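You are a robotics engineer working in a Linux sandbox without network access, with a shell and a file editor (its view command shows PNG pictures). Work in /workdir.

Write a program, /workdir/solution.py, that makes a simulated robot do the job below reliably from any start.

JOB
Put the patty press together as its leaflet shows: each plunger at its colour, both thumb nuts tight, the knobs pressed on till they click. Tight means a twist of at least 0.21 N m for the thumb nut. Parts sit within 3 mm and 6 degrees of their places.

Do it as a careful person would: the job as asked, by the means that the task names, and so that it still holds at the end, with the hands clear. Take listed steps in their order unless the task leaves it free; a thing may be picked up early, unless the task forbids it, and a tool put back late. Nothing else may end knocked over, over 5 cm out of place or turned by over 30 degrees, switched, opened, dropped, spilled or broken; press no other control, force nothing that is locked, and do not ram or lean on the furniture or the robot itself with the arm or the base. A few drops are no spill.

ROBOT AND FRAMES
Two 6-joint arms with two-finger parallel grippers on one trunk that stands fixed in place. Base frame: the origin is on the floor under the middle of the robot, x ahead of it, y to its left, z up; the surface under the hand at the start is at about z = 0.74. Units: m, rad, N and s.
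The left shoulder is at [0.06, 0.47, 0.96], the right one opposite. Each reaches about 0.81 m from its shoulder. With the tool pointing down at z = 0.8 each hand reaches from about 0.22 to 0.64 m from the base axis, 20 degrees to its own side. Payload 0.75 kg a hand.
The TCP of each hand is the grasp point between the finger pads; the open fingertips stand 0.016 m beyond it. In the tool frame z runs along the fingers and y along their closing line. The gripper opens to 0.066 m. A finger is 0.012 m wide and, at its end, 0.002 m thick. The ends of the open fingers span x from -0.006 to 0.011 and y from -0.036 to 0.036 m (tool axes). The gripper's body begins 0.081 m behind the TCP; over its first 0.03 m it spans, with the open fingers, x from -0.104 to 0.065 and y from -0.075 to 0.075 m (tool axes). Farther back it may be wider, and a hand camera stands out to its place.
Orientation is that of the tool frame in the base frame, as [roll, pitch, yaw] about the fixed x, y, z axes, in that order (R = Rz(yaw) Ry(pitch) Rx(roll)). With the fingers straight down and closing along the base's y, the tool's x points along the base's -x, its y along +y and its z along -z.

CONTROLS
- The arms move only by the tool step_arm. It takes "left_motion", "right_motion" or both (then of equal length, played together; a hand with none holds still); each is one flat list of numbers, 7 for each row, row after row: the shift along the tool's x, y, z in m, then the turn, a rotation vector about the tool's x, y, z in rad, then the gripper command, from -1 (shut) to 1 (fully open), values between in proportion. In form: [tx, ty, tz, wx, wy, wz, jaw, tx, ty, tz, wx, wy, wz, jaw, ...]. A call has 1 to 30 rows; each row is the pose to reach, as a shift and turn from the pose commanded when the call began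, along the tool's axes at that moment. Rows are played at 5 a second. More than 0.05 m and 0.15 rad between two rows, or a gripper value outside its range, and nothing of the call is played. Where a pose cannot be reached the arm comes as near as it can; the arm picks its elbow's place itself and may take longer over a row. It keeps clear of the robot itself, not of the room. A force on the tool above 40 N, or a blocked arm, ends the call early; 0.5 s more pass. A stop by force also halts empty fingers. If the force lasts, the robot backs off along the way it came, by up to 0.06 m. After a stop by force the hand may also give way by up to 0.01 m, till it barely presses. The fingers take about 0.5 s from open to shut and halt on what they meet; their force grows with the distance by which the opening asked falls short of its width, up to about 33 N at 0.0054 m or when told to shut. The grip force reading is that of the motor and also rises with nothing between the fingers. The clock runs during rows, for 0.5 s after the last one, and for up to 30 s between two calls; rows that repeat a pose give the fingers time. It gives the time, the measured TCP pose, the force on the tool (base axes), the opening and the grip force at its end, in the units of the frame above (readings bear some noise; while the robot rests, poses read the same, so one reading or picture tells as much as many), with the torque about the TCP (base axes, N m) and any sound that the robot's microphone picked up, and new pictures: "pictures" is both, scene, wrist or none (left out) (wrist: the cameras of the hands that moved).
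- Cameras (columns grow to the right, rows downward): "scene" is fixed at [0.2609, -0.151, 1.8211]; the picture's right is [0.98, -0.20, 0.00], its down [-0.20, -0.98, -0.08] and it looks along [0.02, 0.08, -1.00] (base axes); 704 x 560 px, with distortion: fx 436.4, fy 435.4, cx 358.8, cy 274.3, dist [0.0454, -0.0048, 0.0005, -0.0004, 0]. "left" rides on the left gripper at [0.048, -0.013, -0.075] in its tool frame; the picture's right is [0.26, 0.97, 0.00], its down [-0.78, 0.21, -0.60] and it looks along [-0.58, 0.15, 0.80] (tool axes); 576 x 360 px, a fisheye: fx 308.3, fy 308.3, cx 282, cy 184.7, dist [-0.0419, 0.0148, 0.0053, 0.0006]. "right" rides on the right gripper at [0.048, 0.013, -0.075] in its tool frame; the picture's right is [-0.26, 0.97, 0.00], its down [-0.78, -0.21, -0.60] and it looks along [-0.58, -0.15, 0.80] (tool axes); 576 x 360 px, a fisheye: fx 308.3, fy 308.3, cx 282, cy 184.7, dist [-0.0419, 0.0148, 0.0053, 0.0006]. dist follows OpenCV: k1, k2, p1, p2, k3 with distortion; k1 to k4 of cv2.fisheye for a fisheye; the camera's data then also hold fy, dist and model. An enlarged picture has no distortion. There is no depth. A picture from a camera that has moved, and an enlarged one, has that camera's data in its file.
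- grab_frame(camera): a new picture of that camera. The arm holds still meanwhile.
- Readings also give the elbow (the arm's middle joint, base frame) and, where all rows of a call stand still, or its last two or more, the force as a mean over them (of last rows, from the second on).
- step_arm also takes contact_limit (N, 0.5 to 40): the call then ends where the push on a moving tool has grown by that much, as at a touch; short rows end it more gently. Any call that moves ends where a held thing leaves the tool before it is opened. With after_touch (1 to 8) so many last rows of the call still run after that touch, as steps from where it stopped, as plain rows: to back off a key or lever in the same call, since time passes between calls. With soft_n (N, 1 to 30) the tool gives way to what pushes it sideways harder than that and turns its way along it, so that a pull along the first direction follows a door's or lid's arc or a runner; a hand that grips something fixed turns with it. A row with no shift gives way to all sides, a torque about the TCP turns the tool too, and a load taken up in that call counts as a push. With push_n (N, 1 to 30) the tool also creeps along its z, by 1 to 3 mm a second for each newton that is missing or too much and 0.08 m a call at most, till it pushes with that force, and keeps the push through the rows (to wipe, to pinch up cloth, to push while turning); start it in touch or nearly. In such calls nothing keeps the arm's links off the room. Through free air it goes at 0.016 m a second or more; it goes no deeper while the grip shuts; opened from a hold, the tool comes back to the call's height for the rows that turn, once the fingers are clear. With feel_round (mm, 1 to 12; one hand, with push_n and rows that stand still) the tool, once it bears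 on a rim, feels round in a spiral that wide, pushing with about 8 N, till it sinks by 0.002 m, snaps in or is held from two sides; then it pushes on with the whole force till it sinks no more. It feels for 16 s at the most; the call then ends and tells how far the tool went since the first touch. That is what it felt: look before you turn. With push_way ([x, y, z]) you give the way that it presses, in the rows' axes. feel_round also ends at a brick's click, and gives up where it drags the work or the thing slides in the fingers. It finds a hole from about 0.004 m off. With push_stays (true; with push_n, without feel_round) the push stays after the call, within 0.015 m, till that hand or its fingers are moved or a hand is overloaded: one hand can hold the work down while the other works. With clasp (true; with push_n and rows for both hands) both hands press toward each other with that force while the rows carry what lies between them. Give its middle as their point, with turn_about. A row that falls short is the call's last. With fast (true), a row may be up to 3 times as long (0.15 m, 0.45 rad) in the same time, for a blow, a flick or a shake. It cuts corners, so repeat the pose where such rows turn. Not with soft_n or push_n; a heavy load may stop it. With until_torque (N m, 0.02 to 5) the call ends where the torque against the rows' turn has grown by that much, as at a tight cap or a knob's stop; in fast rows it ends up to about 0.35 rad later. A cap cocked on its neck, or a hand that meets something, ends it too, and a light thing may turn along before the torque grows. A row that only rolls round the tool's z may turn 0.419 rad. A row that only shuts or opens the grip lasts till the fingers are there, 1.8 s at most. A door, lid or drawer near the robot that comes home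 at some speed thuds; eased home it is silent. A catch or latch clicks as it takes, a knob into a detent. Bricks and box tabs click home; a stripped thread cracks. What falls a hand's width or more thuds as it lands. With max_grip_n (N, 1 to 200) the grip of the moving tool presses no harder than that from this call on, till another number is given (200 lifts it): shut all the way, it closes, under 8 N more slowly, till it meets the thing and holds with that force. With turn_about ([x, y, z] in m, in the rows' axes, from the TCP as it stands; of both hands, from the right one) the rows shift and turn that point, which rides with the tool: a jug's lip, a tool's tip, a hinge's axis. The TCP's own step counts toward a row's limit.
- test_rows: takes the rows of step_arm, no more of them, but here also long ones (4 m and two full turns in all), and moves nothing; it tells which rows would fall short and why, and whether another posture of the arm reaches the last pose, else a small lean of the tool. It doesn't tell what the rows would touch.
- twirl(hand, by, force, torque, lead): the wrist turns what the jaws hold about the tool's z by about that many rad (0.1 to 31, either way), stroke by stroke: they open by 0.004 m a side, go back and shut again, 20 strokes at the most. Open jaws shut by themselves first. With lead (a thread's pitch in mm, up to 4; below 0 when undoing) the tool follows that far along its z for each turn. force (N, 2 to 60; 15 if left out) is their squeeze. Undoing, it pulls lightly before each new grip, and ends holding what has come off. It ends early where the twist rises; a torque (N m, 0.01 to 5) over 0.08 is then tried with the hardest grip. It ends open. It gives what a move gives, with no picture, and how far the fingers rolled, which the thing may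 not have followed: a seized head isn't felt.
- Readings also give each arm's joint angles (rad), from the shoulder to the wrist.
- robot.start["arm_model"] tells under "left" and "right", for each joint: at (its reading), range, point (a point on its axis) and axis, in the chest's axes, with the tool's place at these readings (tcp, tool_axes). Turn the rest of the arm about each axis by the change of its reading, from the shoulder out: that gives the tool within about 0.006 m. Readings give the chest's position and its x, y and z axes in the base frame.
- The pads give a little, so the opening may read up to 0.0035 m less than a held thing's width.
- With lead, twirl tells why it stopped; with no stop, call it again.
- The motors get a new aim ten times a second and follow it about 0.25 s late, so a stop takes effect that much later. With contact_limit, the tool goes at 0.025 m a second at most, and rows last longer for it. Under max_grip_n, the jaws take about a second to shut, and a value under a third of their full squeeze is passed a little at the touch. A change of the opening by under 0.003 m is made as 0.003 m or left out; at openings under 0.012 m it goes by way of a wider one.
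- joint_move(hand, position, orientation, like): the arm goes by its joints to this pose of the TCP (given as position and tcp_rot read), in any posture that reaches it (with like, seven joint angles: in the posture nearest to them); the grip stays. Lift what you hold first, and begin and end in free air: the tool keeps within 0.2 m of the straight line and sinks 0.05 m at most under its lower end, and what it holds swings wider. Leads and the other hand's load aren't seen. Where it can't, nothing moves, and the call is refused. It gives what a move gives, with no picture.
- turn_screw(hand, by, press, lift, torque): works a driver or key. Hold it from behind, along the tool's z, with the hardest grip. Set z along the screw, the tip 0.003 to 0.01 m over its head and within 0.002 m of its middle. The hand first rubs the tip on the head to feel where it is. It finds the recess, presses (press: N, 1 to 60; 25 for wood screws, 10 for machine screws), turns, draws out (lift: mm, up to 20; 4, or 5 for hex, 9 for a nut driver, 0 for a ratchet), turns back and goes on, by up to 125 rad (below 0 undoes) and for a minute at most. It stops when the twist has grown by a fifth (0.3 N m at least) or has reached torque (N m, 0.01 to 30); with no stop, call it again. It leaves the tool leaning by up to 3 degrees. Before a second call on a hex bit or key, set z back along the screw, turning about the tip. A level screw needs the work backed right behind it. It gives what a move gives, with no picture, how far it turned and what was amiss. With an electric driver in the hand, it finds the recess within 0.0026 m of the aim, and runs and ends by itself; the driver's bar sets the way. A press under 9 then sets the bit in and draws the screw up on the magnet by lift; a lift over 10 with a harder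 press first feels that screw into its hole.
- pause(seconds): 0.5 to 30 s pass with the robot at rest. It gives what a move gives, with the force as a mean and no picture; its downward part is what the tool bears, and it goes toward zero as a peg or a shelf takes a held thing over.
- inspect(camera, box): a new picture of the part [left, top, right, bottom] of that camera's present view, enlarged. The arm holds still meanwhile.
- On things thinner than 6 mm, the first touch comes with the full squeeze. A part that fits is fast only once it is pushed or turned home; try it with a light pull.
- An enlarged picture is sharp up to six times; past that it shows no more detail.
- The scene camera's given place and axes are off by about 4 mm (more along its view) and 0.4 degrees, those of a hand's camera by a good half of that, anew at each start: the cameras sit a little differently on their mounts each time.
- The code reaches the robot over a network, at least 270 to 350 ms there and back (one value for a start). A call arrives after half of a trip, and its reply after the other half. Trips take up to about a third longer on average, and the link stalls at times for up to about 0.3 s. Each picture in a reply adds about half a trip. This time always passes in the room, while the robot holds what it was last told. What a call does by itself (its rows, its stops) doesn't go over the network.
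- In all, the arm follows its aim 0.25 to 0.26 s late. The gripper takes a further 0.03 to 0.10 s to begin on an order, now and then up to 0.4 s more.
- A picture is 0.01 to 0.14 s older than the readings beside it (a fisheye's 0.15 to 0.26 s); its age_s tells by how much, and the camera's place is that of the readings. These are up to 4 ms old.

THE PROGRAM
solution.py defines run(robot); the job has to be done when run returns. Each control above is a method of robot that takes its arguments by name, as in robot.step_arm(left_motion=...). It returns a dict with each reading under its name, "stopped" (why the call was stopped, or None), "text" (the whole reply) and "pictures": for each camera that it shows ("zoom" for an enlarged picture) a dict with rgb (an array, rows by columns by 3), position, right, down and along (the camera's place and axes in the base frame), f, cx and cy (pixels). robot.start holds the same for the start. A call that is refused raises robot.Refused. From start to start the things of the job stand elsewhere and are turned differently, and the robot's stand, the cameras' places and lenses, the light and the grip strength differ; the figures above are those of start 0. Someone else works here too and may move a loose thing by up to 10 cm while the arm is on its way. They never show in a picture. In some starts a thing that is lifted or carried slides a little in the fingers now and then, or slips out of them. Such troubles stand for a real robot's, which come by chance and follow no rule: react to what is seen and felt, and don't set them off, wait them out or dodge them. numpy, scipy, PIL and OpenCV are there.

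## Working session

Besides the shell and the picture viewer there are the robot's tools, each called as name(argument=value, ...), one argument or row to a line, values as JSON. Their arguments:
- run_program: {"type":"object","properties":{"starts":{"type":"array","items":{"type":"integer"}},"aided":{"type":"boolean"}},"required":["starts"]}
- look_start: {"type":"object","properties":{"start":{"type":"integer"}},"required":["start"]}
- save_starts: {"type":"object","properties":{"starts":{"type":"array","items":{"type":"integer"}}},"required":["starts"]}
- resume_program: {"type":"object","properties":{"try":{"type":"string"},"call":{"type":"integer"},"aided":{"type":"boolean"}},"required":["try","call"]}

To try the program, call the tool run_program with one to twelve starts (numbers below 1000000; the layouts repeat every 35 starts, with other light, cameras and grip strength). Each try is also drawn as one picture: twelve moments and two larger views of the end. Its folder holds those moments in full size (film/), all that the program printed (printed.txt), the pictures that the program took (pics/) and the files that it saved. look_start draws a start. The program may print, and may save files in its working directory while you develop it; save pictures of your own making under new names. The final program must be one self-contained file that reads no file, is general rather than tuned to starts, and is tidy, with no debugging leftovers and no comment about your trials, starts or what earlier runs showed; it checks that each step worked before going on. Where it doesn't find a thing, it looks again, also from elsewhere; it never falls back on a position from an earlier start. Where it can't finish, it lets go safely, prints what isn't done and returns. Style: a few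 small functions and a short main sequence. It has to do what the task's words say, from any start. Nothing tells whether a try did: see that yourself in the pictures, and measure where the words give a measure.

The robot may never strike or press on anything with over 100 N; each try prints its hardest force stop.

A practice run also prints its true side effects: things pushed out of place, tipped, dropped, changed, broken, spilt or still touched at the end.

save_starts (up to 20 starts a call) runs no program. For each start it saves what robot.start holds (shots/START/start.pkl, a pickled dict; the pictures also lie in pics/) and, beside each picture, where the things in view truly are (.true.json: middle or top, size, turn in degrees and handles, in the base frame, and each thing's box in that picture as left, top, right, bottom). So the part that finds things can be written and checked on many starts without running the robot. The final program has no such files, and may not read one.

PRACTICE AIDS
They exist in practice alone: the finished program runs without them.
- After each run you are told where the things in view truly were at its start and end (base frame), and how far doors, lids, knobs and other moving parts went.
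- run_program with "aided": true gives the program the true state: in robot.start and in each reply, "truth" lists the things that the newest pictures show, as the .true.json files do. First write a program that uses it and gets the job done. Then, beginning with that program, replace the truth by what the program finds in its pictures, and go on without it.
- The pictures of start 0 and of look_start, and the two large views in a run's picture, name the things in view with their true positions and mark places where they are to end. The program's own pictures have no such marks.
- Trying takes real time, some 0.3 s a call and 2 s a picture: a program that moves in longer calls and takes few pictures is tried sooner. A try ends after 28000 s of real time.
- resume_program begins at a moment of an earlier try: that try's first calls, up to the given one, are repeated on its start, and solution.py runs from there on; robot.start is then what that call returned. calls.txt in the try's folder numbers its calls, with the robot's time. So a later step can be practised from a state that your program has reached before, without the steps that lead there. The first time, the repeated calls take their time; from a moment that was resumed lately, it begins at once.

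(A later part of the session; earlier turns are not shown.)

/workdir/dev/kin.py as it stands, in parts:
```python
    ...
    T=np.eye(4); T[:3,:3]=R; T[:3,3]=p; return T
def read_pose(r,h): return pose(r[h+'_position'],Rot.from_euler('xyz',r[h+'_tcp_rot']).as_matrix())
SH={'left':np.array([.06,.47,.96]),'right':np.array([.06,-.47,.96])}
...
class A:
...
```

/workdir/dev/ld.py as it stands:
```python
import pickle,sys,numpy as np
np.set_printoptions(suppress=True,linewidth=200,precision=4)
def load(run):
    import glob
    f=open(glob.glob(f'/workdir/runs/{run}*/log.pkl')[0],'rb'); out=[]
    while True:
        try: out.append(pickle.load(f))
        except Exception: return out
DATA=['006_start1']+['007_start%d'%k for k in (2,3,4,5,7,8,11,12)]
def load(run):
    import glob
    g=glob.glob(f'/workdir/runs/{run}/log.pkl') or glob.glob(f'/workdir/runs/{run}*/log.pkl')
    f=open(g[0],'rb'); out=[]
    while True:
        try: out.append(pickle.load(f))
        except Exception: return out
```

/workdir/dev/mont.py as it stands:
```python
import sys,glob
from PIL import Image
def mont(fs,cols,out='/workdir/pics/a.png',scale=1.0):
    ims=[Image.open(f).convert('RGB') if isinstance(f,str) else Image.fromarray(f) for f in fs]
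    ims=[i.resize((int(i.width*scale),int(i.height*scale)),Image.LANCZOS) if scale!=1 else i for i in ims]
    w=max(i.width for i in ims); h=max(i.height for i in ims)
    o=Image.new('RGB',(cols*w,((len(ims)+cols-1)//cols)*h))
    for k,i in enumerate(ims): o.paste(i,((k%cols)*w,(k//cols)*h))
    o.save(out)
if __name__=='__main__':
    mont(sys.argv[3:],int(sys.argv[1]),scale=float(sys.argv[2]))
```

```bash
mkdir -p /workdir/src; cd /workdir/src; cat > a_geom.py <<'EOF'
"""Assembles the patty press as its leaflet shows.

The scene camera maps the parts. Each hand finds its own true pose by fitting that map to its camera's
pictures, and is steered joint by joint with its sag and friction allowed for.
"""
import cv2
import numpy as np
from scipy.spatial import ConvexHull
from scipy.spatial.transform import Rotation

MM, DEG = 1e-3, np.pi / 180
TABLE = 0.74
UP = np.array([0.0, 0.0, 1.0])
inv, norm = np.linalg.inv, np.linalg.norm


class Failed(Exception):
    """A step that could not be done."""


# ---------------------------------------------------------------- poses

def turn(vector):
    return Rotation.from_rotvec(vector).as_matrix()


def turn_of(matrix):
    return Rotation.from_matrix(matrix).as_rotvec()


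def pose(position=(0, 0, 0), axes=np.eye(3)):
    result = np.eye(4)
    result[:3, :3], result[:3, 3] = axes, position
    return result


def carry(frame, points):
    return np.asarray(points, float) @ frame[:3, :3].T + frame[:3, 3]


def shifted(frame, by):
    return pose(by) @ frame


def twist(six, pivot):
    """The motion that turns by six[3:] about the pivot and then shifts by six[:3]."""
    axes = turn(six[3:])
    return pose(pivot + six[:3] - axes @ pivot, axes)


def gap(start, end):
    """The shift and the turn from one pose to another, in the base's axes."""
    return np.r_[end[:3, 3] - start[:3, 3], turn_of(end[:3, :3] @ start[:3, :3].T)]


def tilt_of(frame):
    return np.arccos(np.clip(frame[2, 2], -1, 1))


EOF
cat > b_shapes.py <<'EOF'
# ---------------------------------------------------------------- shapes (given in mm)

def round_shape(*profile, at=0.0, sides=40):
    """The corners of a convex turned shape, from (radius, height) pairs."""
    angle = np.arange(sides) * 2 * np.pi / sides
    return MM * np.concatenate([np.c_[r * np.cos(angle), at + r * np.sin(angle), z + 0 * angle] for r, z in profile])


def box_shape(xs, ys, zs):
    return MM * np.array([(x, y, z) for x in xs for y in ys for z in zs], float)


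class Solid:
    def __init__(self, corners):
        self.corners = corners
        self.planes = np.unique(ConvexHull(corners).equations.round(7), axis=0)
        self.middle = corners.mean(0)
        self.reach = norm(corners - self.middle, axis=1).max()

    def blocks(self, eye, points, margin):
        """Which lines of sight, ending a little short of their points, pass through the solid grown by margin."""
        rays = points - eye
        length = norm(rays, axis=1)
        hit = norm(np.cross(rays, self.middle - eye), axis=1) < (self.reach + 2 * abs(margin)) * length
        slope = rays[hit] @ self.planes[:, :3].T
        with np.errstate(divide='ignore', invalid='ignore'):
            cut = (margin - self.planes[:, 3] - self.planes[:, :3] @ eye) / slope
        enter = np.where(slope < 0, cut, 0).max(1, initial=0)
        leave = np.where(slope >= 0, cut, 1).min(1, initial=1)
        hit[hit] = enter < np.minimum(leave, 1 - max(0, 3 * margin) / length[hit])
        return hit


PLATE, PEG_TOP, POST_TOP = 12, 21, 96
PEGS, POSTS = (66, 0, -66), (118.5, -118.5)
COLOURS = ('red', 'yellow', 'green')
BODIES = {
    'disc': [round_shape((23.5, 0), (23.5, 13.5), (22, 15))],
    'ring': [round_shape((28, 0), (28, 42))],
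    'plunger': [round_shape((22, 0), (23.5, 1.5), (23.5, 12)), round_shape((5, 12), (5, 94), sides=16),
                round_shape((3.5, 94), (3.5, 102.5), (2, 104), sides=16)],
    'spacer': [round_shape((11, 0), (11, 55), sides=24)],
    'bar': [box_shape((-16, 16), (-135, 135), (0, 12))],
    'nut': [round_shape((15, 0), (15, 15))],
    'knob': [round_shape((11, 0), (11, 12), sides=24), round_shape((18, 12), (18, 23), (17, 25), (14, 26))],
    'base': [box_shape((-47.5, 47.5), (-135, 135), (0, PLATE))]
    + [round_shape((5, PLATE), (5, POST_TOP), at=y, sides=12) for y in POSTS]
    + [round_shape((5, PLATE), (5, PEG_TOP), at=y, sides=12) for y in PEGS],
}
SOLIDS = {kind: [Solid(corners) for corners in shapes] for kind, shapes in BODIES.items()}
FACES = {
    'ring': [(round_shape((28, 42)), 'grey'), (round_shape((25, 42)), '-grey')],
    'nut': [(round_shape((4, 15), sides=20), 'hole')],
    'bar': [(round_shape((6, 12), at=y, sides=20), '-blue') for y in PEGS + POSTS],
    'base': [(box_shape((-47.5, 47.5), (-135, 135), (PLATE,)), 'grey')],
}


class Part:
    """A rigid thing, with its frame under the middle of its foot."""

    def __init__(self, kind, tone, frame, labels=()):
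        self.kind, self.tone, self.frame, self.labels = kind, tone, frame, labels
        self.solids = SOLIDS[kind]
        self.fitted = False

    def __str__(self):
        return f'{self.tone} {self.kind}' if self.tone in COLOURS else self.kind

    @property
    def place(self):
        return self.frame[:3, 3]

    def outlines(self):
        """Convex shapes whose borders show in a picture, each with the tone inside it."""
        shapes = [] if self.tone == 'grey' else [(solid.corners, self.tone) for solid in self.solids]
        labels = [(box_shape((-45.5, -32.8), (y - 25, y + 25), (PLATE,)), tone) for y, tone in zip(PEGS, self.labels)]
        return shapes + FACES.get(self.kind, []) + labels


EOF
cat > c_vision.py <<'EOF'
# ---------------------------------------------------------------- pictures

WOOD = np.array([1.0, 0.81, 0.58])


def ramp(value, low, high):
    return np.clip((value - low) / (high - low), 0, 1)


def likeness(rgb, tone):
    """How much colours, scaled so that the table reads as WOOD, look like a tone (0 to 1)."""
    if tone[0] == '-':
        return 1 - likeness(rgb, tone[1:])
    red, green, blue = np.moveaxis(np.maximum(rgb, 0) + 0.03, -1, 0)
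    warm, cool = np.log(red / green), np.log(blue / green)
    if tone == 'teal':
        return ramp(warm, 0.0, -0.45) * ramp(cool, -0.45, -0.25) * ramp(cool, 0.35, 0.2)
    if tone == 'green':
        return ramp(warm, 0.0, -0.45) * ramp(cool, -0.15, -0.35)
    if tone == 'blue':
        return ramp(warm, 0.0, -0.35) * ramp(cool, 0.1, 0.3)
    if tone == 'red':
        return ramp(warm, 0.35, 0.7) * ramp(cool, -0.55, -0.35)
    if tone in ('yellow', 'brass'):
        return ramp(cool, -0.42, -0.85 if tone == 'yellow' else -0.7) * ramp(warm, -0.2, 0) * ramp(red, 0.15, 0.35)
    if tone == 'grey':
        return ramp(cool, -0.3, -0.1) * ramp(abs(warm), 0.3, 0.15) * ramp(green, 0.15, 0.45)
    if tone == 'black':
        return ramp(red + green + blue, 1.6, 0.9) * ramp(abs(warm), 0.6, 0.4)
    if tone == 'hole':
        return ramp(red, 0.65, 0.3)
    return ramp(abs(warm - 0.21), 0.2, 0.1) * ramp(abs(cool + 0.37), 0.27, 0.17) * ramp(red, 0.25, 0.45)


def wood_colour(rgb):
    pixels = rgb[::3, ::3].reshape(-1, 3) + 1.0
    warm, cool = np.log(pixels[:, 0] / pixels[:, 1]), np.log(pixels[:, 2] / pixels[:, 1])
    wood = (warm > 0.04) & (warm < 0.45) & (cool < -0.15) & (cool > -0.65) & (pixels[:, 0] > 60)
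    return np.median(pixels[wood], axis=0) if wood.sum() > 300 else 140 * WOOD


class View:
    """A picture with its camera."""

    def __init__(self, picture, wood=None):
        self.lens = picture
        self.frame = pose(picture['position'], Rotation.from_matrix(
            np.column_stack([picture['right'], picture['down'], picture['along']])).as_matrix())
        self.wood = wood_colour(picture['rgb']) if wood is None else wood
        self.rgb = cv2.GaussianBlur((picture['rgb'] * (WOOD / self.wood)).astype(np.float32), (0, 0), 0.7)
        self.size = np.array(self.rgb.shape[1::-1])

    @property
    def eye(self):
        return self.frame[:3, 3]

    def project(self, points):
        x, y, z = np.moveaxis((points - self.eye) @ self.frame[:3, :3], -1, 0)
        lens, across = self.lens, np.hypot(x, y) + 1e-12
        if lens.get('model') == 'fisheye':
            angle = np.arctan2(across, z)
            scale = angle * np.polyval([*lens['dist'][::-1], 1], angle ** 2) / across
        else:
            scale = 1 / np.maximum(z, 1e-6)
            scale = scale * np.polyval([*lens.get('dist', (0, 0))[1::-1], 1], (across * scale) ** 2)
        return np.stack([lens['cx'] + lens['f'] * scale * x, lens['cy'] + lens.get('fy', lens['f']) * scale * y], -1)

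    def covers(self, pixels, margin=0):
        return ((pixels >= margin) & (pixels <= self.size - 1 - margin)).all(-1)

    def sample(self, pixels, image=None):
        grid = np.clip(pixels, -1, self.size).astype(np.float32)
        return cv2.remap(self.rgb if image is None else image, grid[..., 0], grid[..., 1], cv2.INTER_LINEAR,
                         borderMode=cv2.BORDER_REPLICATE)


def border(view, corners, spacing):
    """Points along a convex shape's border as the view sees it, and the same points nudged outward."""
    sight = corners.mean(0) - view.eye
    sight /= norm(sight)
    side = np.cross(sight, np.eye(3)[np.argmin(abs(sight))])
    side /= norm(side)
    rays = corners - view.eye
    if (rays @ sight).min() < 0.002:
        return np.zeros((2, 0, 3))
    flat = rays @ np.c_[side, np.cross(sight, side)] / (rays @ sight)[:, None]
    order = cv2.convexHull((1e3 * flat).astype(np.float32), returnPoints=False).ravel()
    start, end = rays[order], rays[np.roll(order, -1)]
    normal = np.cross(end, start)
    span = norm(normal, axis=1) / (norm(start, axis=1) * norm(end, axis=1)) * view.lens['f']
    total = np.r_[0, np.cumsum(span)]
    count = int(np.clip(total[-1] / spacing, 12, 400))
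    along = np.interp((np.arange(count) + 0.5) / count * total[-1], total, np.arange(len(total)))
    edge = along.astype(int)
    points = view.eye + start[edge] + (along - edge)[:, None] * (end - start)[edge]
    return np.array([points, points + 0.1 * MM * normal[edge] / norm(normal[edge], axis=1)[:, None]])


class Edges:
    """The borders of some parts that a view should show, given all things that may hide them."""

    def __init__(self, view, parts, things, spacing=4.0):
        found = [(border(view, carry(part.frame, corners), spacing), tone, index)
                 for index, part in enumerate(parts) for corners, tone in part.outlines()]
        points, outside = np.concatenate([pair for pair, _, _ in found], axis=1)
        tones = np.concatenate([[tone] * pair.shape[1] for pair, tone, _ in found])
        owner = np.concatenate([[index] * pair.shape[1] for pair, _, index in found]).astype(int)
        shown = view.covers(view.project(points), 4)
        for thing in things:
            back = inv(thing.frame)
            own = owner == (parts.index(thing) if thing in parts else -1)
            for chosen, margin in ((own & shown, -0.2 * MM), (~own & shown, 1.0 * MM)):
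                for solid in thing.solids if chosen.any() else ():
                    shown[chosen] &= ~solid.blocks(carry(back, view.eye), carry(back, points[chosen]), margin)
        self.points, self.outside, self.tones, self.owner = points[shown], outside[shown], tones[shown], owner[shown]

    def in_picture(self, view, motion):
        pixels = view.project(carry(motion, self.points))
        normals = view.project(carry(motion, self.outside)) - pixels
        return pixels, normals / (norm(normals, axis=1)[:, None] + 1e-12)

    def search(self, view, motion, reach):
        """Looks across each border for the step out of its tone; gives pixels, normals and strengths."""
        pixels, normals = self.in_picture(view, motion)
        steps = np.arange(-np.ceil(reach) - 2.5, np.ceil(reach) + 2.6, 0.5)
        line = view.sample(pixels[:, None] + steps[:, None] * normals[:, None])
        like = np.zeros(line.shape[:2])
        for tone in set(self.tones):
            like[self.tones == tone] = likeness(line[self.tones == tone], tone)
        slope = norm(line[:, 6:-4] - line[:, 4:-6], axis=2)
        drop = np.clip(like[:, 1:-9] - like[:, 9:-1], 0, 1)
        steps, rows = steps[5:-5], np.arange(len(line))
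        peak = np.pad((slope[:, 1:-1] >= slope[:, :-2]) & (slope[:, 1:-1] >= slope[:, 2:]), ((0, 0), (1, 1)))
        strength = peak * drop * ramp(slope, 0.01, 0.06)
        best = np.argmax(strength * slope ** 0.3 * (1 - 0.5 * (steps / steps[-1]) ** 2), axis=1).clip(1, len(steps) - 2)
        before, top, after = (slope[rows, best + k] for k in (-1, 0, 1))
        offset = steps[best] + 0.25 * np.clip((after - before) / (2 * top - before - after + 1e-9), -1, 1)
        found = pixels + offset[:, None] * normals
        return found, normals, ramp(strength[rows, best], 0.1, 0.5) * view.covers(found, 2)


class Fit:
    """The rigid motion about a pivot that brings parts onto their borders in some views.

    spread holds how far (m, rad) each of the six ways is expected to be off; 0 holds that way fixed.
    support tells for each part how much of its expected border was found, and seen how much was expected.
    """

    def __init__(self, views, parts, things, pivot, spread, reaches=(8, 4, 2), six=np.zeros(6)):
        edges = [(view, Edges(view, parts, things)) for view in views]
        edges = [(view, edge) for view, edge in edges if len(edge.points)]
        self.six, self.pivot, self.spread = np.array(six, float), pivot, np.array(spread, float)
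        self.seen, self.support, self.doubt = np.zeros(len(parts)), np.zeros(len(parts)), self.spread
        if edges:
            for reach in reaches:
                found = [edge.search(view, self.motion, reach) for view, edge in edges]
                for width in (reach / 2, reach / 3, reach / 4):
                    misfit, strength = self.improve(edges, found, max(width, 0.5))
            owner = np.concatenate([edge.owner for _, edge in edges])
            self.seen = np.bincount(owner, minlength=len(parts))
            self.support = np.bincount(owner, strength * (abs(misfit) < 1.5), len(parts)) / np.maximum(self.seen, 1)

    @property
    def motion(self):
        return twist(self.six, self.pivot)

    def improve(self, edges, found, width):
        def misfit_at(six):
            motion = twist(six, self.pivot)
            return np.concatenate([((view.project(carry(motion, edge.points)) - pixels) * normals).sum(1)
                                   for (view, edge), (pixels, normals, _) in zip(edges, found)])
        misfit, strength = misfit_at(self.six), np.concatenate([strength for _, _, strength in found])
        slopes = np.stack([(misfit_at(self.six + 1e-6 * way) - misfit) * 1e6 for way in np.eye(6)], 1) * self.spread
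        weight = strength / (1 + (misfit / (2 * width)) ** 2) ** 2
        cover = inv(slopes.T @ (weight[:, None] * slopes) + np.eye(6))
        step = -cover @ (slopes.T @ (weight * misfit) + self.six / (self.spread + 1e-12))
        self.six, self.doubt = self.six + step * self.spread, np.sqrt(np.diag(cover)) * self.spread
        return misfit + slopes @ step, strength


def best_guess(view, parts, things, pivot, guesses):
    """Of many motions (rows of six), the one that lays the parts' borders best onto the picture."""
    edges = Edges(view, parts, things, spacing=10.0)
    if not len(edges.points):
        return np.zeros(6)
    _, normals = edges.in_picture(view, np.eye(4))
    moved = np.einsum('gij,nj->gni', turn(guesses[:, 3:]), edges.points - pivot) + pivot + guesses[:, None, :3]
    pixels, score = view.project(moved), np.zeros(len(guesses))
    for tone in set(edges.tones):
        like, pick = cv2.GaussianBlur(likeness(view.rgb, tone).astype(np.float32), (0, 0), 2.0), edges.tones == tone
        at, out = pixels[:, pick], 3 * normals[pick]
        score += ((view.sample(at - out, like) - view.sample(at + out, like)) * view.covers(at)).sum(1)
    return guesses[np.argmax(score)]


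def grid(*ranges):
    """All combinations of (half width, step) ranges; 0 stands for a way that is held."""
    axes = [np.arange(-r[0], r[0] + 1e-9, r[1]) if r else [0.0] for r in ranges]
    return np.stack(np.meshgrid(*axes, indexing='ij'), -1).reshape(-1, len(axes))


EOF
cat > d_survey.py <<'EOF'
# ---------------------------------------------------------------- finding the parts from above

CELL = 1.5 * MM
ON_TABLE = (5 * MM, 5 * MM, 0, 0, 0, 0)
# kind, tone, how many, and the height and radius (mm) of its round top
ROUND_PARTS = [('disc', 'teal', 3, 10, 23.5), ('ring', 'grey', 3, 42, 28), ('spacer', 'black', 2, 40, 11),
               *[('plunger', tone, 1, 8, 23.5) for tone in COLOURS], *[('knob', tone, 1, 20, 18) for tone in COLOURS],
               ('nut', 'brass', 2, 15, 15)]


class Plan:
    """Views flattened onto level planes over a rectangle of the table."""

    def __init__(self, views, low, high):
        self.views = views
        self.xy = np.stack(np.meshgrid(*[np.arange(a, b, CELL) for a, b in zip(low, high)], indexing='ij'), -1)

    def likeness(self, tone, height):
        points = np.dstack([self.xy, np.full(self.xy.shape[:2], TABLE + height * MM)])
        rgb = np.zeros(points.shape, np.float32)
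        for view in self.views:
            pixels = view.project(points)
            rgb = np.where(view.covers(pixels, 1)[..., None], view.sample(pixels), rgb)
        return likeness(rgb, tone).astype(np.float32)

    def peaks(self, score, count, apart):
        score = score.copy()
        for _ in range(count):
            at = np.unravel_index(np.argmax(score), score.shape)
            if score[at] > 0.15:
                yield self.xy[at], score[at]
            score[norm(self.xy - self.xy[at], axis=2) < apart] = 0


def band_mean(image, inner, outer):
    """The mean over a round band (mm) about each cell of a plan."""
    span = np.arange(-int(outer * MM / CELL) - 1, int(outer * MM / CELL) + 2) * CELL / MM
    distance = np.hypot(span[:, None], span)
    kernel = ((distance >= inner) & (distance <= outer)).astype(np.float32)
    return cv2.filter2D(image, -1, kernel / kernel.sum())


def round_score(plan, kind, tone, height, radius):
    like = plan.likeness(tone, height)
    if kind == 'ring':
        score = (band_mean(like, 25.3, 27.7) - band_mean(like, 30, 34)) * band_mean(plan.likeness('hole', height), 0, 18)
    elif kind == 'nut':
        score = (band_mean(like, 6, 14) - band_mean(like, 18, 22)) * band_mean(plan.likeness('hole', height), 0, 2.5)
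    else:
        score = np.minimum(band_mean(like, 0, radius / 2), band_mean(like, 0.75 * radius, radius - 1))
        score -= band_mean(like, radius + 1.5, radius + 5.5)
    return score * ramp(band_mean(plan.likeness('wood', 0), radius + 5, radius + 25), 0.15, 0.45)


def settle(views, part, things, spread=ON_TABLE, reaches=(5, 3, 2)):
    """Moves a part's frame onto its borders in the views and tells how much of them was found."""
    fit = Fit(views, [part], things, part.place.copy(), spread, reaches)
    part.frame = fit.motion @ part.frame
    return fit.support[0] if fit.seen[0] >= 12 else 0.0


def long_blobs(plan, mask, length, width):
    """The frames of the mask's patches that are about this long and wide (mm)."""
    for contour in cv2.findContours(mask.astype(np.uint8), cv2.RETR_EXTERNAL, cv2.CHAIN_APPROX_NONE)[0]:
        corners = plan.xy[0, 0] + CELL * cv2.boxPoints(cv2.minAreaRect(contour))[:, ::-1]
        short, long = sorted([corners[1] - corners[0], corners[2] - corners[1]], key=norm)
        if abs(norm(long) / MM - length) < 0.12 * length and abs(norm(short) / MM - width) < 0.3 * width + 3:
            yield pose([*corners.mean(0), TABLE], turn(UP * np.arctan(-long[0] / (long[1] + 1e-9))))


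def find_base(views, plan):
    """The base, from its row of three coloured labels."""
    tones = [plan.likeness(tone, PLATE) for tone in COLOURS]
    row = cv2.morphologyEx(cv2.morphologyEx(1.0 * (sum(tones) > 0.5), cv2.MORPH_OPEN, np.ones((3, 3))),
                           cv2.MORPH_CLOSE, np.ones((15, 15)))
    found = []
    for frame in long_blobs(plan, row, 182, 13):
        for half_turn in (0, np.pi):
            middle = frame @ pose(axes=turn(UP * half_turn)) @ pose([39 * MM, 0, 0])
            spots = (carry(middle, [(-39 * MM, y * MM, 0) for y in PEGS])[:, :2] - plan.xy[0, 0]) / CELL
            labels = [COLOURS[np.argmax([like[tuple(spot.round().astype(int))] for like in tones])] for spot in spots]
            base = Part('base', 'grey', middle, labels)
            if len(set(labels)) == 3:
                found.append((settle(views, base, [base], (5 * MM, 5 * MM, 0, 0, 0, 3 * DEG)), base))
    return max(found, key=lambda pair: pair[0]) if found else (0, None)


def find_loose(views, plan, known):
    """The loose parts that stand upright in the plan, apart from the known things."""
    parts = []
    for frame in long_blobs(plan, plan.likeness('blue', 6) > 0.5, 270, 34):
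        bar = Part('bar', 'blue', frame)
        if settle(views, bar, known + [bar], (5 * MM, 5 * MM, 0, 0, 0, 3 * DEG)) > 0.5:
            parts.append(bar)
    for kind, tone, count, height, radius in ROUND_PARTS:
        found = []
        for xy, score in plan.peaks(round_score(plan, kind, tone, height, radius), count + 3, 1.5 * radius * MM):
            part = Part(kind, tone, pose([*xy, TABLE]))
            if not any(overlap(part, other) for other in known + parts):
                found.append((settle(views, part, known + parts + [part]), score, part))
        found.sort(key=lambda entry: -entry[0] * entry[1])
        if DEBUG: print(kind, tone, [(round(float(s), 2), round(float(t), 2)) for s, t, _ in found])
        parts += [part for support, _, part in found[:count] if support > 0.4]
    return parts


def overlap(part, other):
    """Whether a part's middle lies within another thing's outline, seen from above."""
    corners = carry(other.frame, np.concatenate([solid.corners for solid in other.solids]))[:, :2]
    return cv2.pointPolygonTest(cv2.convexHull(corners.astype(np.float32)), tuple(part.place[:2]), True) > -5 * MM


EOF
cd ../dev; cat > lib.py <<'EOF'
import glob
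DEBUG=False
for _f in sorted(glob.glob('/workdir/src/[a-y]_*.py')): exec(compile(open(_f).read(),_f,'exec'))
from ld import load,DATA
from mont import mont
def draw(view,parts,things,scale=1,motion=np.eye(4),reach=2):
    img=cv2.resize(view.lens['rgb'],None,fx=scale,fy=scale,interpolation=cv2.INTER_CUBIC).copy()
    e=Edges(view,parts,things)
    if len(e.points):
        px,_=e.in_picture(view,motion); f,n,s=e.search(view,motion,reach)
        for p,q,w in zip(px,f,s):
            c=(0,255,0) if w>.5 and norm(p-q)<1.5 else (255,0,255)
            cv2.circle(img,tuple(int(round(((x+.5)*scale-.5)*16)) for x in p),14,c,-1,cv2.LINE_AA,4)
    return img
def survey_of(L):
    V=[View(r['pictures']['zoom']) for n,name,kw,r in L if name=='inspect' and kw['camera']=='scene'][:5]
    plan=Plan(V,(.2,-.5),(.8,.6)); s,base=find_base(V,plan)
    return V,base,find_loose(V,plan,[base]),s
EOF
cat > t_sv.py <<'EOF'
exec(open('lib.py').read())
import time
ims=[]
for i,run in enumerate(DATA):
    DEBUG=i in(0,8)
    L=load(run); t=time.time(); V,base,parts,s=survey_of(L); tr=L[3][3]['truth']
    P=[];Q=[];N=[]
    for x in tr:
        c=[p for p in parts if p.kind==x['name'].split()[-1] or (p.kind=='spacer' and 'spacer' in x['name'])]
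        c=min(c,key=lambda p:norm(p.place[:2]-x['centre'][:2])) if c else None
        if c is None or norm(c.place[:2]-x['centre'][:2])>.025: print('MISSING',x['name']); continue
        P.append(c.place[:2]);Q.append(x['centre'][:2]);N.append(c.kind)
    P=np.array(P);Q=np.array(Q); A=np.c_[P,np.ones(len(P))]; M=np.linalg.lstsq(A,Q,rcond=None)[0]; e=(A@M-Q)*1e3
    print(run,len(parts),'base',np.round(base.place,3),round(np.degrees(turn_of(base.frame[:3,:3])[2]),1),base.labels,round(s,2),'scale',np.linalg.svd(M[:2])[1].round(4),'rms',e.std().round(2),'max',abs(e).max().round(2),N[np.argmax(abs(e).max(1))],'t',round(time.time()-t,1))
    ims.append(draw(V[1],parts+[base],parts+[base]))
mont([ims[0],ims[8]],2)
EOF
python3 t_sv.py
```

```text
disc teal [(0.79, 1.0), (0.81, 0.93), (0.87, 0.85)]
ring grey [(0.89, 0.89), (0.81, 0.87), (0.72, 0.78)]
spacer black [(1.0, 0.74), (0.98, 0.73), (0.44, 0.64), (0.22, 0.62), (0.15, 0.63)]
plunger red [(0.69, 0.89), (0.15, 0.41), (0.15, 0.18), (0.13, 0.15)]
plunger yellow [(0.64, 0.88), (0.32, 0.51), (0.17, 0.56), (0.14, 0.24)]
plunger green [(0.75, 0.93), (0.14, 0.44), (0.11, 0.16)]
knob red [(0.98, 0.87), (0.4, 0.34), (0.22, 0.23)]
knob yellow [(0.77, 0.7), (0.32, 0.47), (0.33, 0.44)]
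knob green [(1.0, 0.95), (0.39, 0.3), (0.36, 0.23)]
nut brass [(0.96, 0.98), (0.84, 0.95), (0.13, 0.42), (0.17, 0.29), (0.16, 0.25)]
006_start1 17 base [ 0.471 -0.025  0.74 ] 0.1 ['red', 'yellow', 'green'] 0.87 scale [1.0049 1.0017] rms 0.39 max 0.96 knob t 4.4
007_start2 17 base [ 0.513 -0.066  0.74 ] -0.2 ['red', 'yellow', 'green'] 0.85 scale [1.0007 0.9992] rms 0.67 max 2.19 spacer t 4.0
007_start3 17 base [0.472 0.129 0.74 ] -0.4 ['red', 'yellow', 'green'] 0.86 scale [0.9984 0.9973] rms 0.32 max 0.75 ring t 3.3
MISSING spacer tube
007_start4 16 base [ 0.569 -0.02   0.74 ] -0.1 ['red', 'yellow', 'green'] 0.85 scale [0.9981 0.9971] rms 0.36 max 0.77 knob t 4.0
007_start5 17 base [ 0.475 -0.086  0.74 ] -0.1 ['red', 'yellow', 'green'] 0.86 scale [1.0082 0.9988] rms 1.53 max 6.94 spacer t 5.3
007_start7 17 base [0.519 0.083 0.74 ] 0.3 ['red', 'yellow', 'green'] 0.85 scale [1.0052 1.0037] rms 0.36 max 0.71 ring t 4.4
007_start8 17 base [ 0.519 -0.079  0.74 ] -0.0 ['red', 'yellow', 'green'] 0.88 scale [0.9994 0.9954] rms 0.31 max 0.58 ring t 4.6
007_start11 17 base [0.523 0.019 0.74 ] -0.1 ['red', 'yellow', 'green'] 0.87 scale [1.0032 0.9969] rms 1.48 max 6.19 spacer t 3.6
disc teal [(0.97, 0.97), (0.99, 0.95), (0.94, 0.89)]
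ring grey [(0.9, 0.83), (0.82, 0.74), (0.63, 0.5)]
spacer black [(1.0, 0.76), (1.0, 0.64), (0.43, 0.74), (0.44, 0.7), (0.21, 0.48)]
plunger red [(0.66, 0.87), (0.16, 0.41), (0.1, 0.15)]
plunger yellow [(0.54, 0.95), (0.27, 0.42), (0.15, 0.43), (0.2, 0.25)]
plunger green [(0.7, 0.92), (0.13, 0.38), (0.15, 0.15)]
knob red [(0.94, 0.94), (0.35, 0.21)]
knob yellow [(0.84, 0.91), (0.53, 0.54), (0.38, 0.43)]
knob green [(0.92, 0.99), (0.41, 0.28), (0.33, 0.21)]
nut brass [(1.0, 1.0), (1.0, 0.99), (0.23, 0.31)]
007_start12 17 base [0.456 0.124 0.74 ] -0.2 ['red', 'yellow', 'green'] 0.86 scale [1.0037 1.    ] rms 0.28 max 0.66 ring t 3.5
```

```bash
cd /workdir/dev
cat > t_fing.py <<'EOF'
exec(open('lib.py').read())
from kin import read_pose
L=load('005'); P=[(r['pictures']['right'],r) for n,name,kw,r in L if name=='grab_frame' and kw['camera']=='right'][-4:]
L2=load('004'); P.append([(r['pictures']['right'],r) for n,name,kw,r in L2 if name=='grab_frame' and kw['camera']=='right'][4])
ims=[]
for p,r in P:
    v=View(p); T=read_pose(r,'right'); print(r['right_width'],(inv(T)@v.frame)[:3,3].round(4))
    ims.append(np.clip(p['rgb']*2.5,0,255).astype('u1'))
def fingers(w):
    out=[]
    for s in (1,-1):
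        for c in (np.r_[box_shape((-6,6),(0,2),(16,)),box_shape((-27,27),(0,22),(-50,)),box_shape((-29,29),(0,18),(-72,))],box_shape((-20,25),(0,42),(-85,-58))):
            out.append((c+[0,w/2,0])*[1,s,1])
    return out
for (p,r),im in zip(P,ims):
    v=View(p); T=read_pose(r,'right')
    for c in fingers(r['right_width']):
        for u in v.project(border(v,carry(T,c),2)[0]): cv2.circle(im,tuple(np.round(u).astype(int).clip(-99,999).tolist()),1,(0,255,0),-1)
mont([ims[i] for i in (4,0,1,2)],2,scale=1.4)
EOF
python3 t_fing.py
```

```text
Traceback (most recent call last):
  File "/workdir/dev/t_fing.py", line 7, in <module>
    v=View(p); T=read_pose(r,'right'); print(r['right_width'],(inv(T)@v.frame)[:3,3].round(4))
                 ~~~~~~~~~^^^^^^^^^^^
  File "/workdir/dev/kin.py", line 6, in read_pose
    def read_pose(r,h): return pose(r[h+'_position'],Rot.from_euler('xyz',r[h+'_tcp_rot']).as_matrix())
                                    ~^^^^^^^^^^^^^^^
KeyError: 'right_position'
```

View /workdir/pics/a.png

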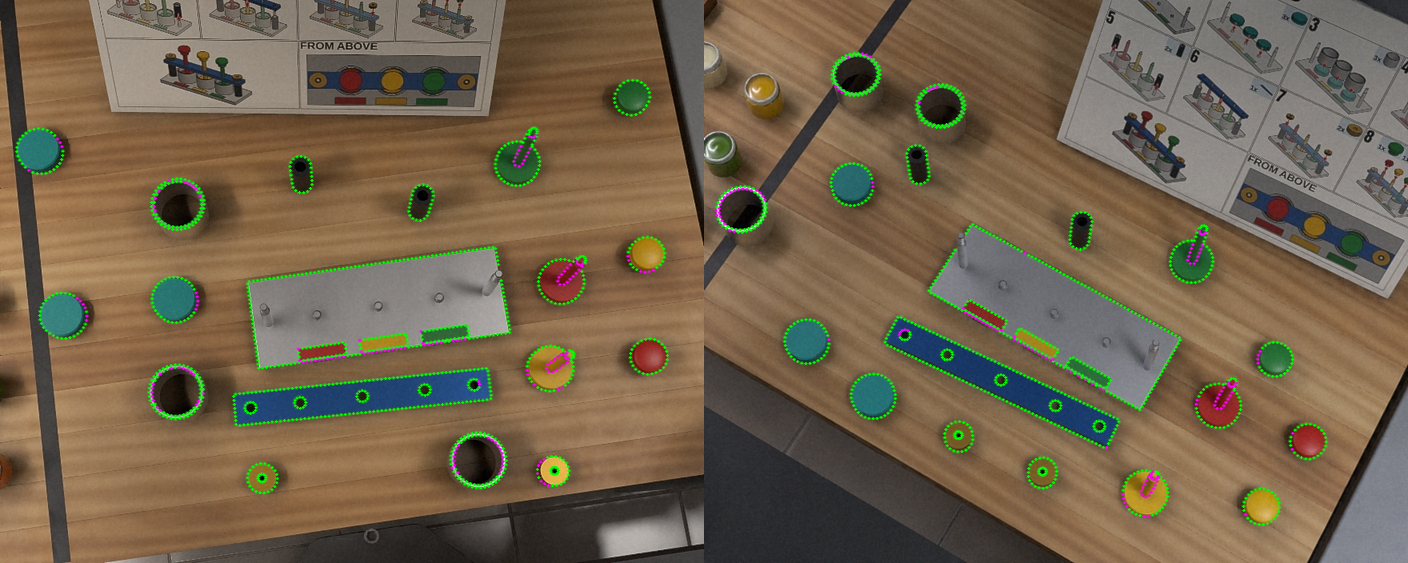

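```bash
cd /workdir/dev; cat >> lib.py <<'EOF'
def wrist_pics(L,h=None):
    out=[];last=None
    for n,name,kw,r in L:
        if r is None: continue
        if 'left_position' in r: last=r
        for c,p in r.get('pictures',{}).items():
            cam=kw['camera'] if c=='zoom' else c
            if cam!='scene' and (h is None or cam==h): out.append((cam,p,last,n))
    return out
EOF
sed -i "3,4d" t_fing.py; sed -i "2a P=[(p,r) for c,p,r,n in wrist_pics(load('005'),'right') if 'dist' in p][-4:]+[(p,r) for c,p,r,n in wrist_pics(load('004'),'right')][5:6]" t_fing.py; python3 t_fing.py
```

```text
0.0499 [ 0.0474  0.0121 -0.0751]
0.033 [ 0.0476  0.0123 -0.0752]
0.0169 [ 0.0474  0.0122 -0.0753]
0.0 [ 0.0471  0.0123 -0.0752]
0.066 [ 0.0471  0.0127 -0.075 ]
```

View /workdir/pics/a.png

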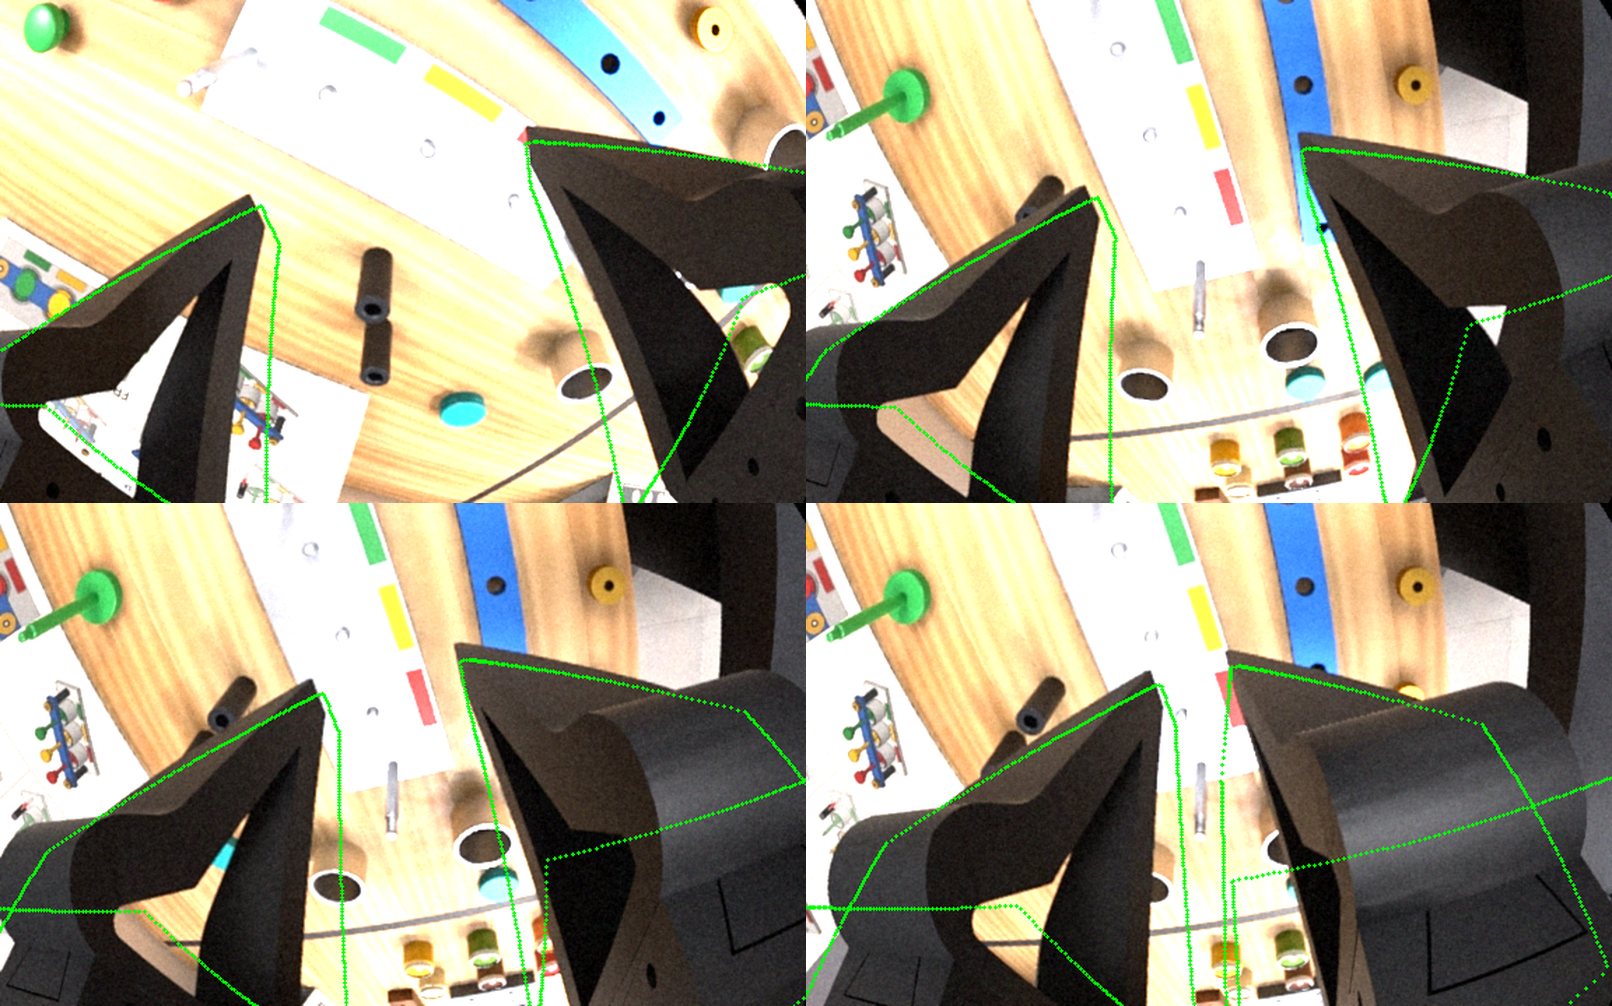

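```bash
cd /workdir/dev; cat > t_fing2.py <<'EOF'
exec(open('lib.py').read())
from kin import read_pose
from scipy.optimize import least_squares
import pickle
P=[('r0',p,r,'right') for c,p,r,n in wrist_pics(load('005'),'right') if 'dist' in p][-4:-1]
for run in DATA:
    W=wrist_pics(load(run))
    for i in (4,6,7,12,14,15): c,p,r,n=W[i]; P.append((run+c,p,r,c))
keys=sorted(set(k for k,*_ in P))
def shape(g,w,s):
    c=np.r_[box_shape((g[0],g[1]),(g[2],g[3]),(g[4],)),box_shape((g[5],g[6]),(g[7],g[8]),(-30,))]
    return (c+[0,w/2,0])*[1,s,1]
g=np.array([-4,8,0,2,16,-19,19,4,16.]); off={k:np.zeros(6) for k in keys}
class FP(Part):
    def __init__(s,c,T): s.frame=T; s.solids=[Solid(c)]; s.tone='black'; s.kind='f'; s.labels=()
V=[View(p) for k,p,r,h in P]
for it,reach in enumerate((14,10,6,4,3,2,2)):
    obs=[]
    for (k,p,r,h),v in zip(P,V):
        T=read_pose(r,h)@twist(off[k],np.zeros(3))
        for s in (1,-1):
            c=shape(g,r[h+'_width'],s); f=FP(c,T); e=Edges(v,[f],[],3.)
            loc=carry(inv(T),e.points); keep=loc[:,2]>-.012
            fo,n,st=e.search(v,np.eye(4),reach); keep&=st>.5
            # barycentric weights
            W=np.zeros((len(loc),8))
            for i,x in enumerate(loc):
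                best=min(((norm(np.cross(x-c[a],c[b]-c[a]))/norm(c[b]-c[a]),a,b) for a in range(8) for b in range(a)))
                _,a,b=best; t=(x-c[a])@(c[b]-c[a])/norm(c[b]-c[a])**2; W[i,a]=1-t; W[i,b]=t
            obs.append((k,v,read_pose(r,h),r[h+'_width'],s,W[keep],fo[keep],n[keep]))
    def res(x):
        o={k:x[9+6*i:15+6*i] for i,k in enumerate(keys)}
        out=[((v.project(carry(T@twist(o[k]*[MM,MM,MM,DEG,DEG,DEG],np.zeros(3)),W@shape(x[:9],w,s)))-fo)*n).sum(1)*.5 for k,v,T,w,s,W,fo,n in obs]
        return np.concatenate(out+[x[9:]/np.tile([1.5,1.5,1.5,.2,.2,.2],len(keys)),[(x[4]-16)/1,(x[3]-x[2]-2)/.3,(x[1]-x[0]-12)/1]])
    x=np.r_[g,np.concatenate([off[k]/[MM,MM,MM,DEG,DEG,DEG] for k in keys])]
    sol=least_squares(res,x,loss='soft_l1',max_nfev=6); x=sol.x; g=x[:9]
    off={k:x[9+6*i:15+6*i]*[MM,MM,MM,DEG,DEG,DEG] for i,k in enumerate(keys)}
    print(reach,g.round(2),2*sol.fun.std())
print(x[9:].reshape(-1,6).round(2)[::2]); print(x[9:].reshape(-1,6).std(0).round(2))
ims=[]
for i in (0,2,3,7):
    k,p,r,h=P[i]; T=read_pose(r,h)@twist(off[k],np.zeros(3)); ims.append(draw(V[i],[FP(shape(g,r[h+'_width'],s),T) for s in(1,-1)],[],2)[100:500,150:1000])
mont(ims,2)
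EOF
time python3 t_fing2.py
```

```text
14 [ -3.47   6.59   0.62   3.4   18.26 -19.38  18.51   4.68  17.53] 2.5384318439824103
10 [ -4.87   5.42   1.65   4.17  21.01 -23.9   14.26   7.14  34.65] 2.0919750236644385
6 [ -3.99   6.13   1.06   3.51  19.63 -23.09  12.64   6.6   38.05] 1.6637963492585224
4 [ -3.31   6.77   0.58   2.7   18.18 -21.45  14.81   5.72  26.88] 1.239486742026782
3 [ -3.01   7.04   0.38   2.37  17.5  -20.09  15.82   5.09  24.79] 0.9872682558765422
2 [ -2.69   7.3    0.2    2.05  16.97 -19.6   16.26   4.9   23.7 ] 0.7547657288607555
2 [ -2.63   7.33   0.18   2.04  16.88 -19.48  16.43   4.86  23.3 ] 0.7119578273101052
[[ 0.91  1.15 -0.86 -0.02  0.02  0.13]
 [-1.77 -0.74  1.27 -0.01 -0.1   0.09]
 [-1.15  0.35 -1.43 -0.12  0.03  0.06]
 [ 0.41 -1.97 -1.01 -0.01 -0.02  0.05]
 [ 1.3  -1.57 -1.73 -0.01 -0.   -0.01]
 [ 0.79  1.23  0.17  0.01  0.   -0.01]
 [ 0.12 -1.83  2.5   0.04 -0.   -0.15]
 [-4.71  0.98  7.7   0.02 -0.04  0.07]
 [ 0.36 -0.45  2.78  0.06  0.02 -0.06]
 [ 3.8  -0.77 -2.54  0.01  0.01  0.07]]
[2.02 1.47 2.63 0.06 0.05 0.12]
real	2m3.577s
user	2m9.760s
sys	0m0.555s
```

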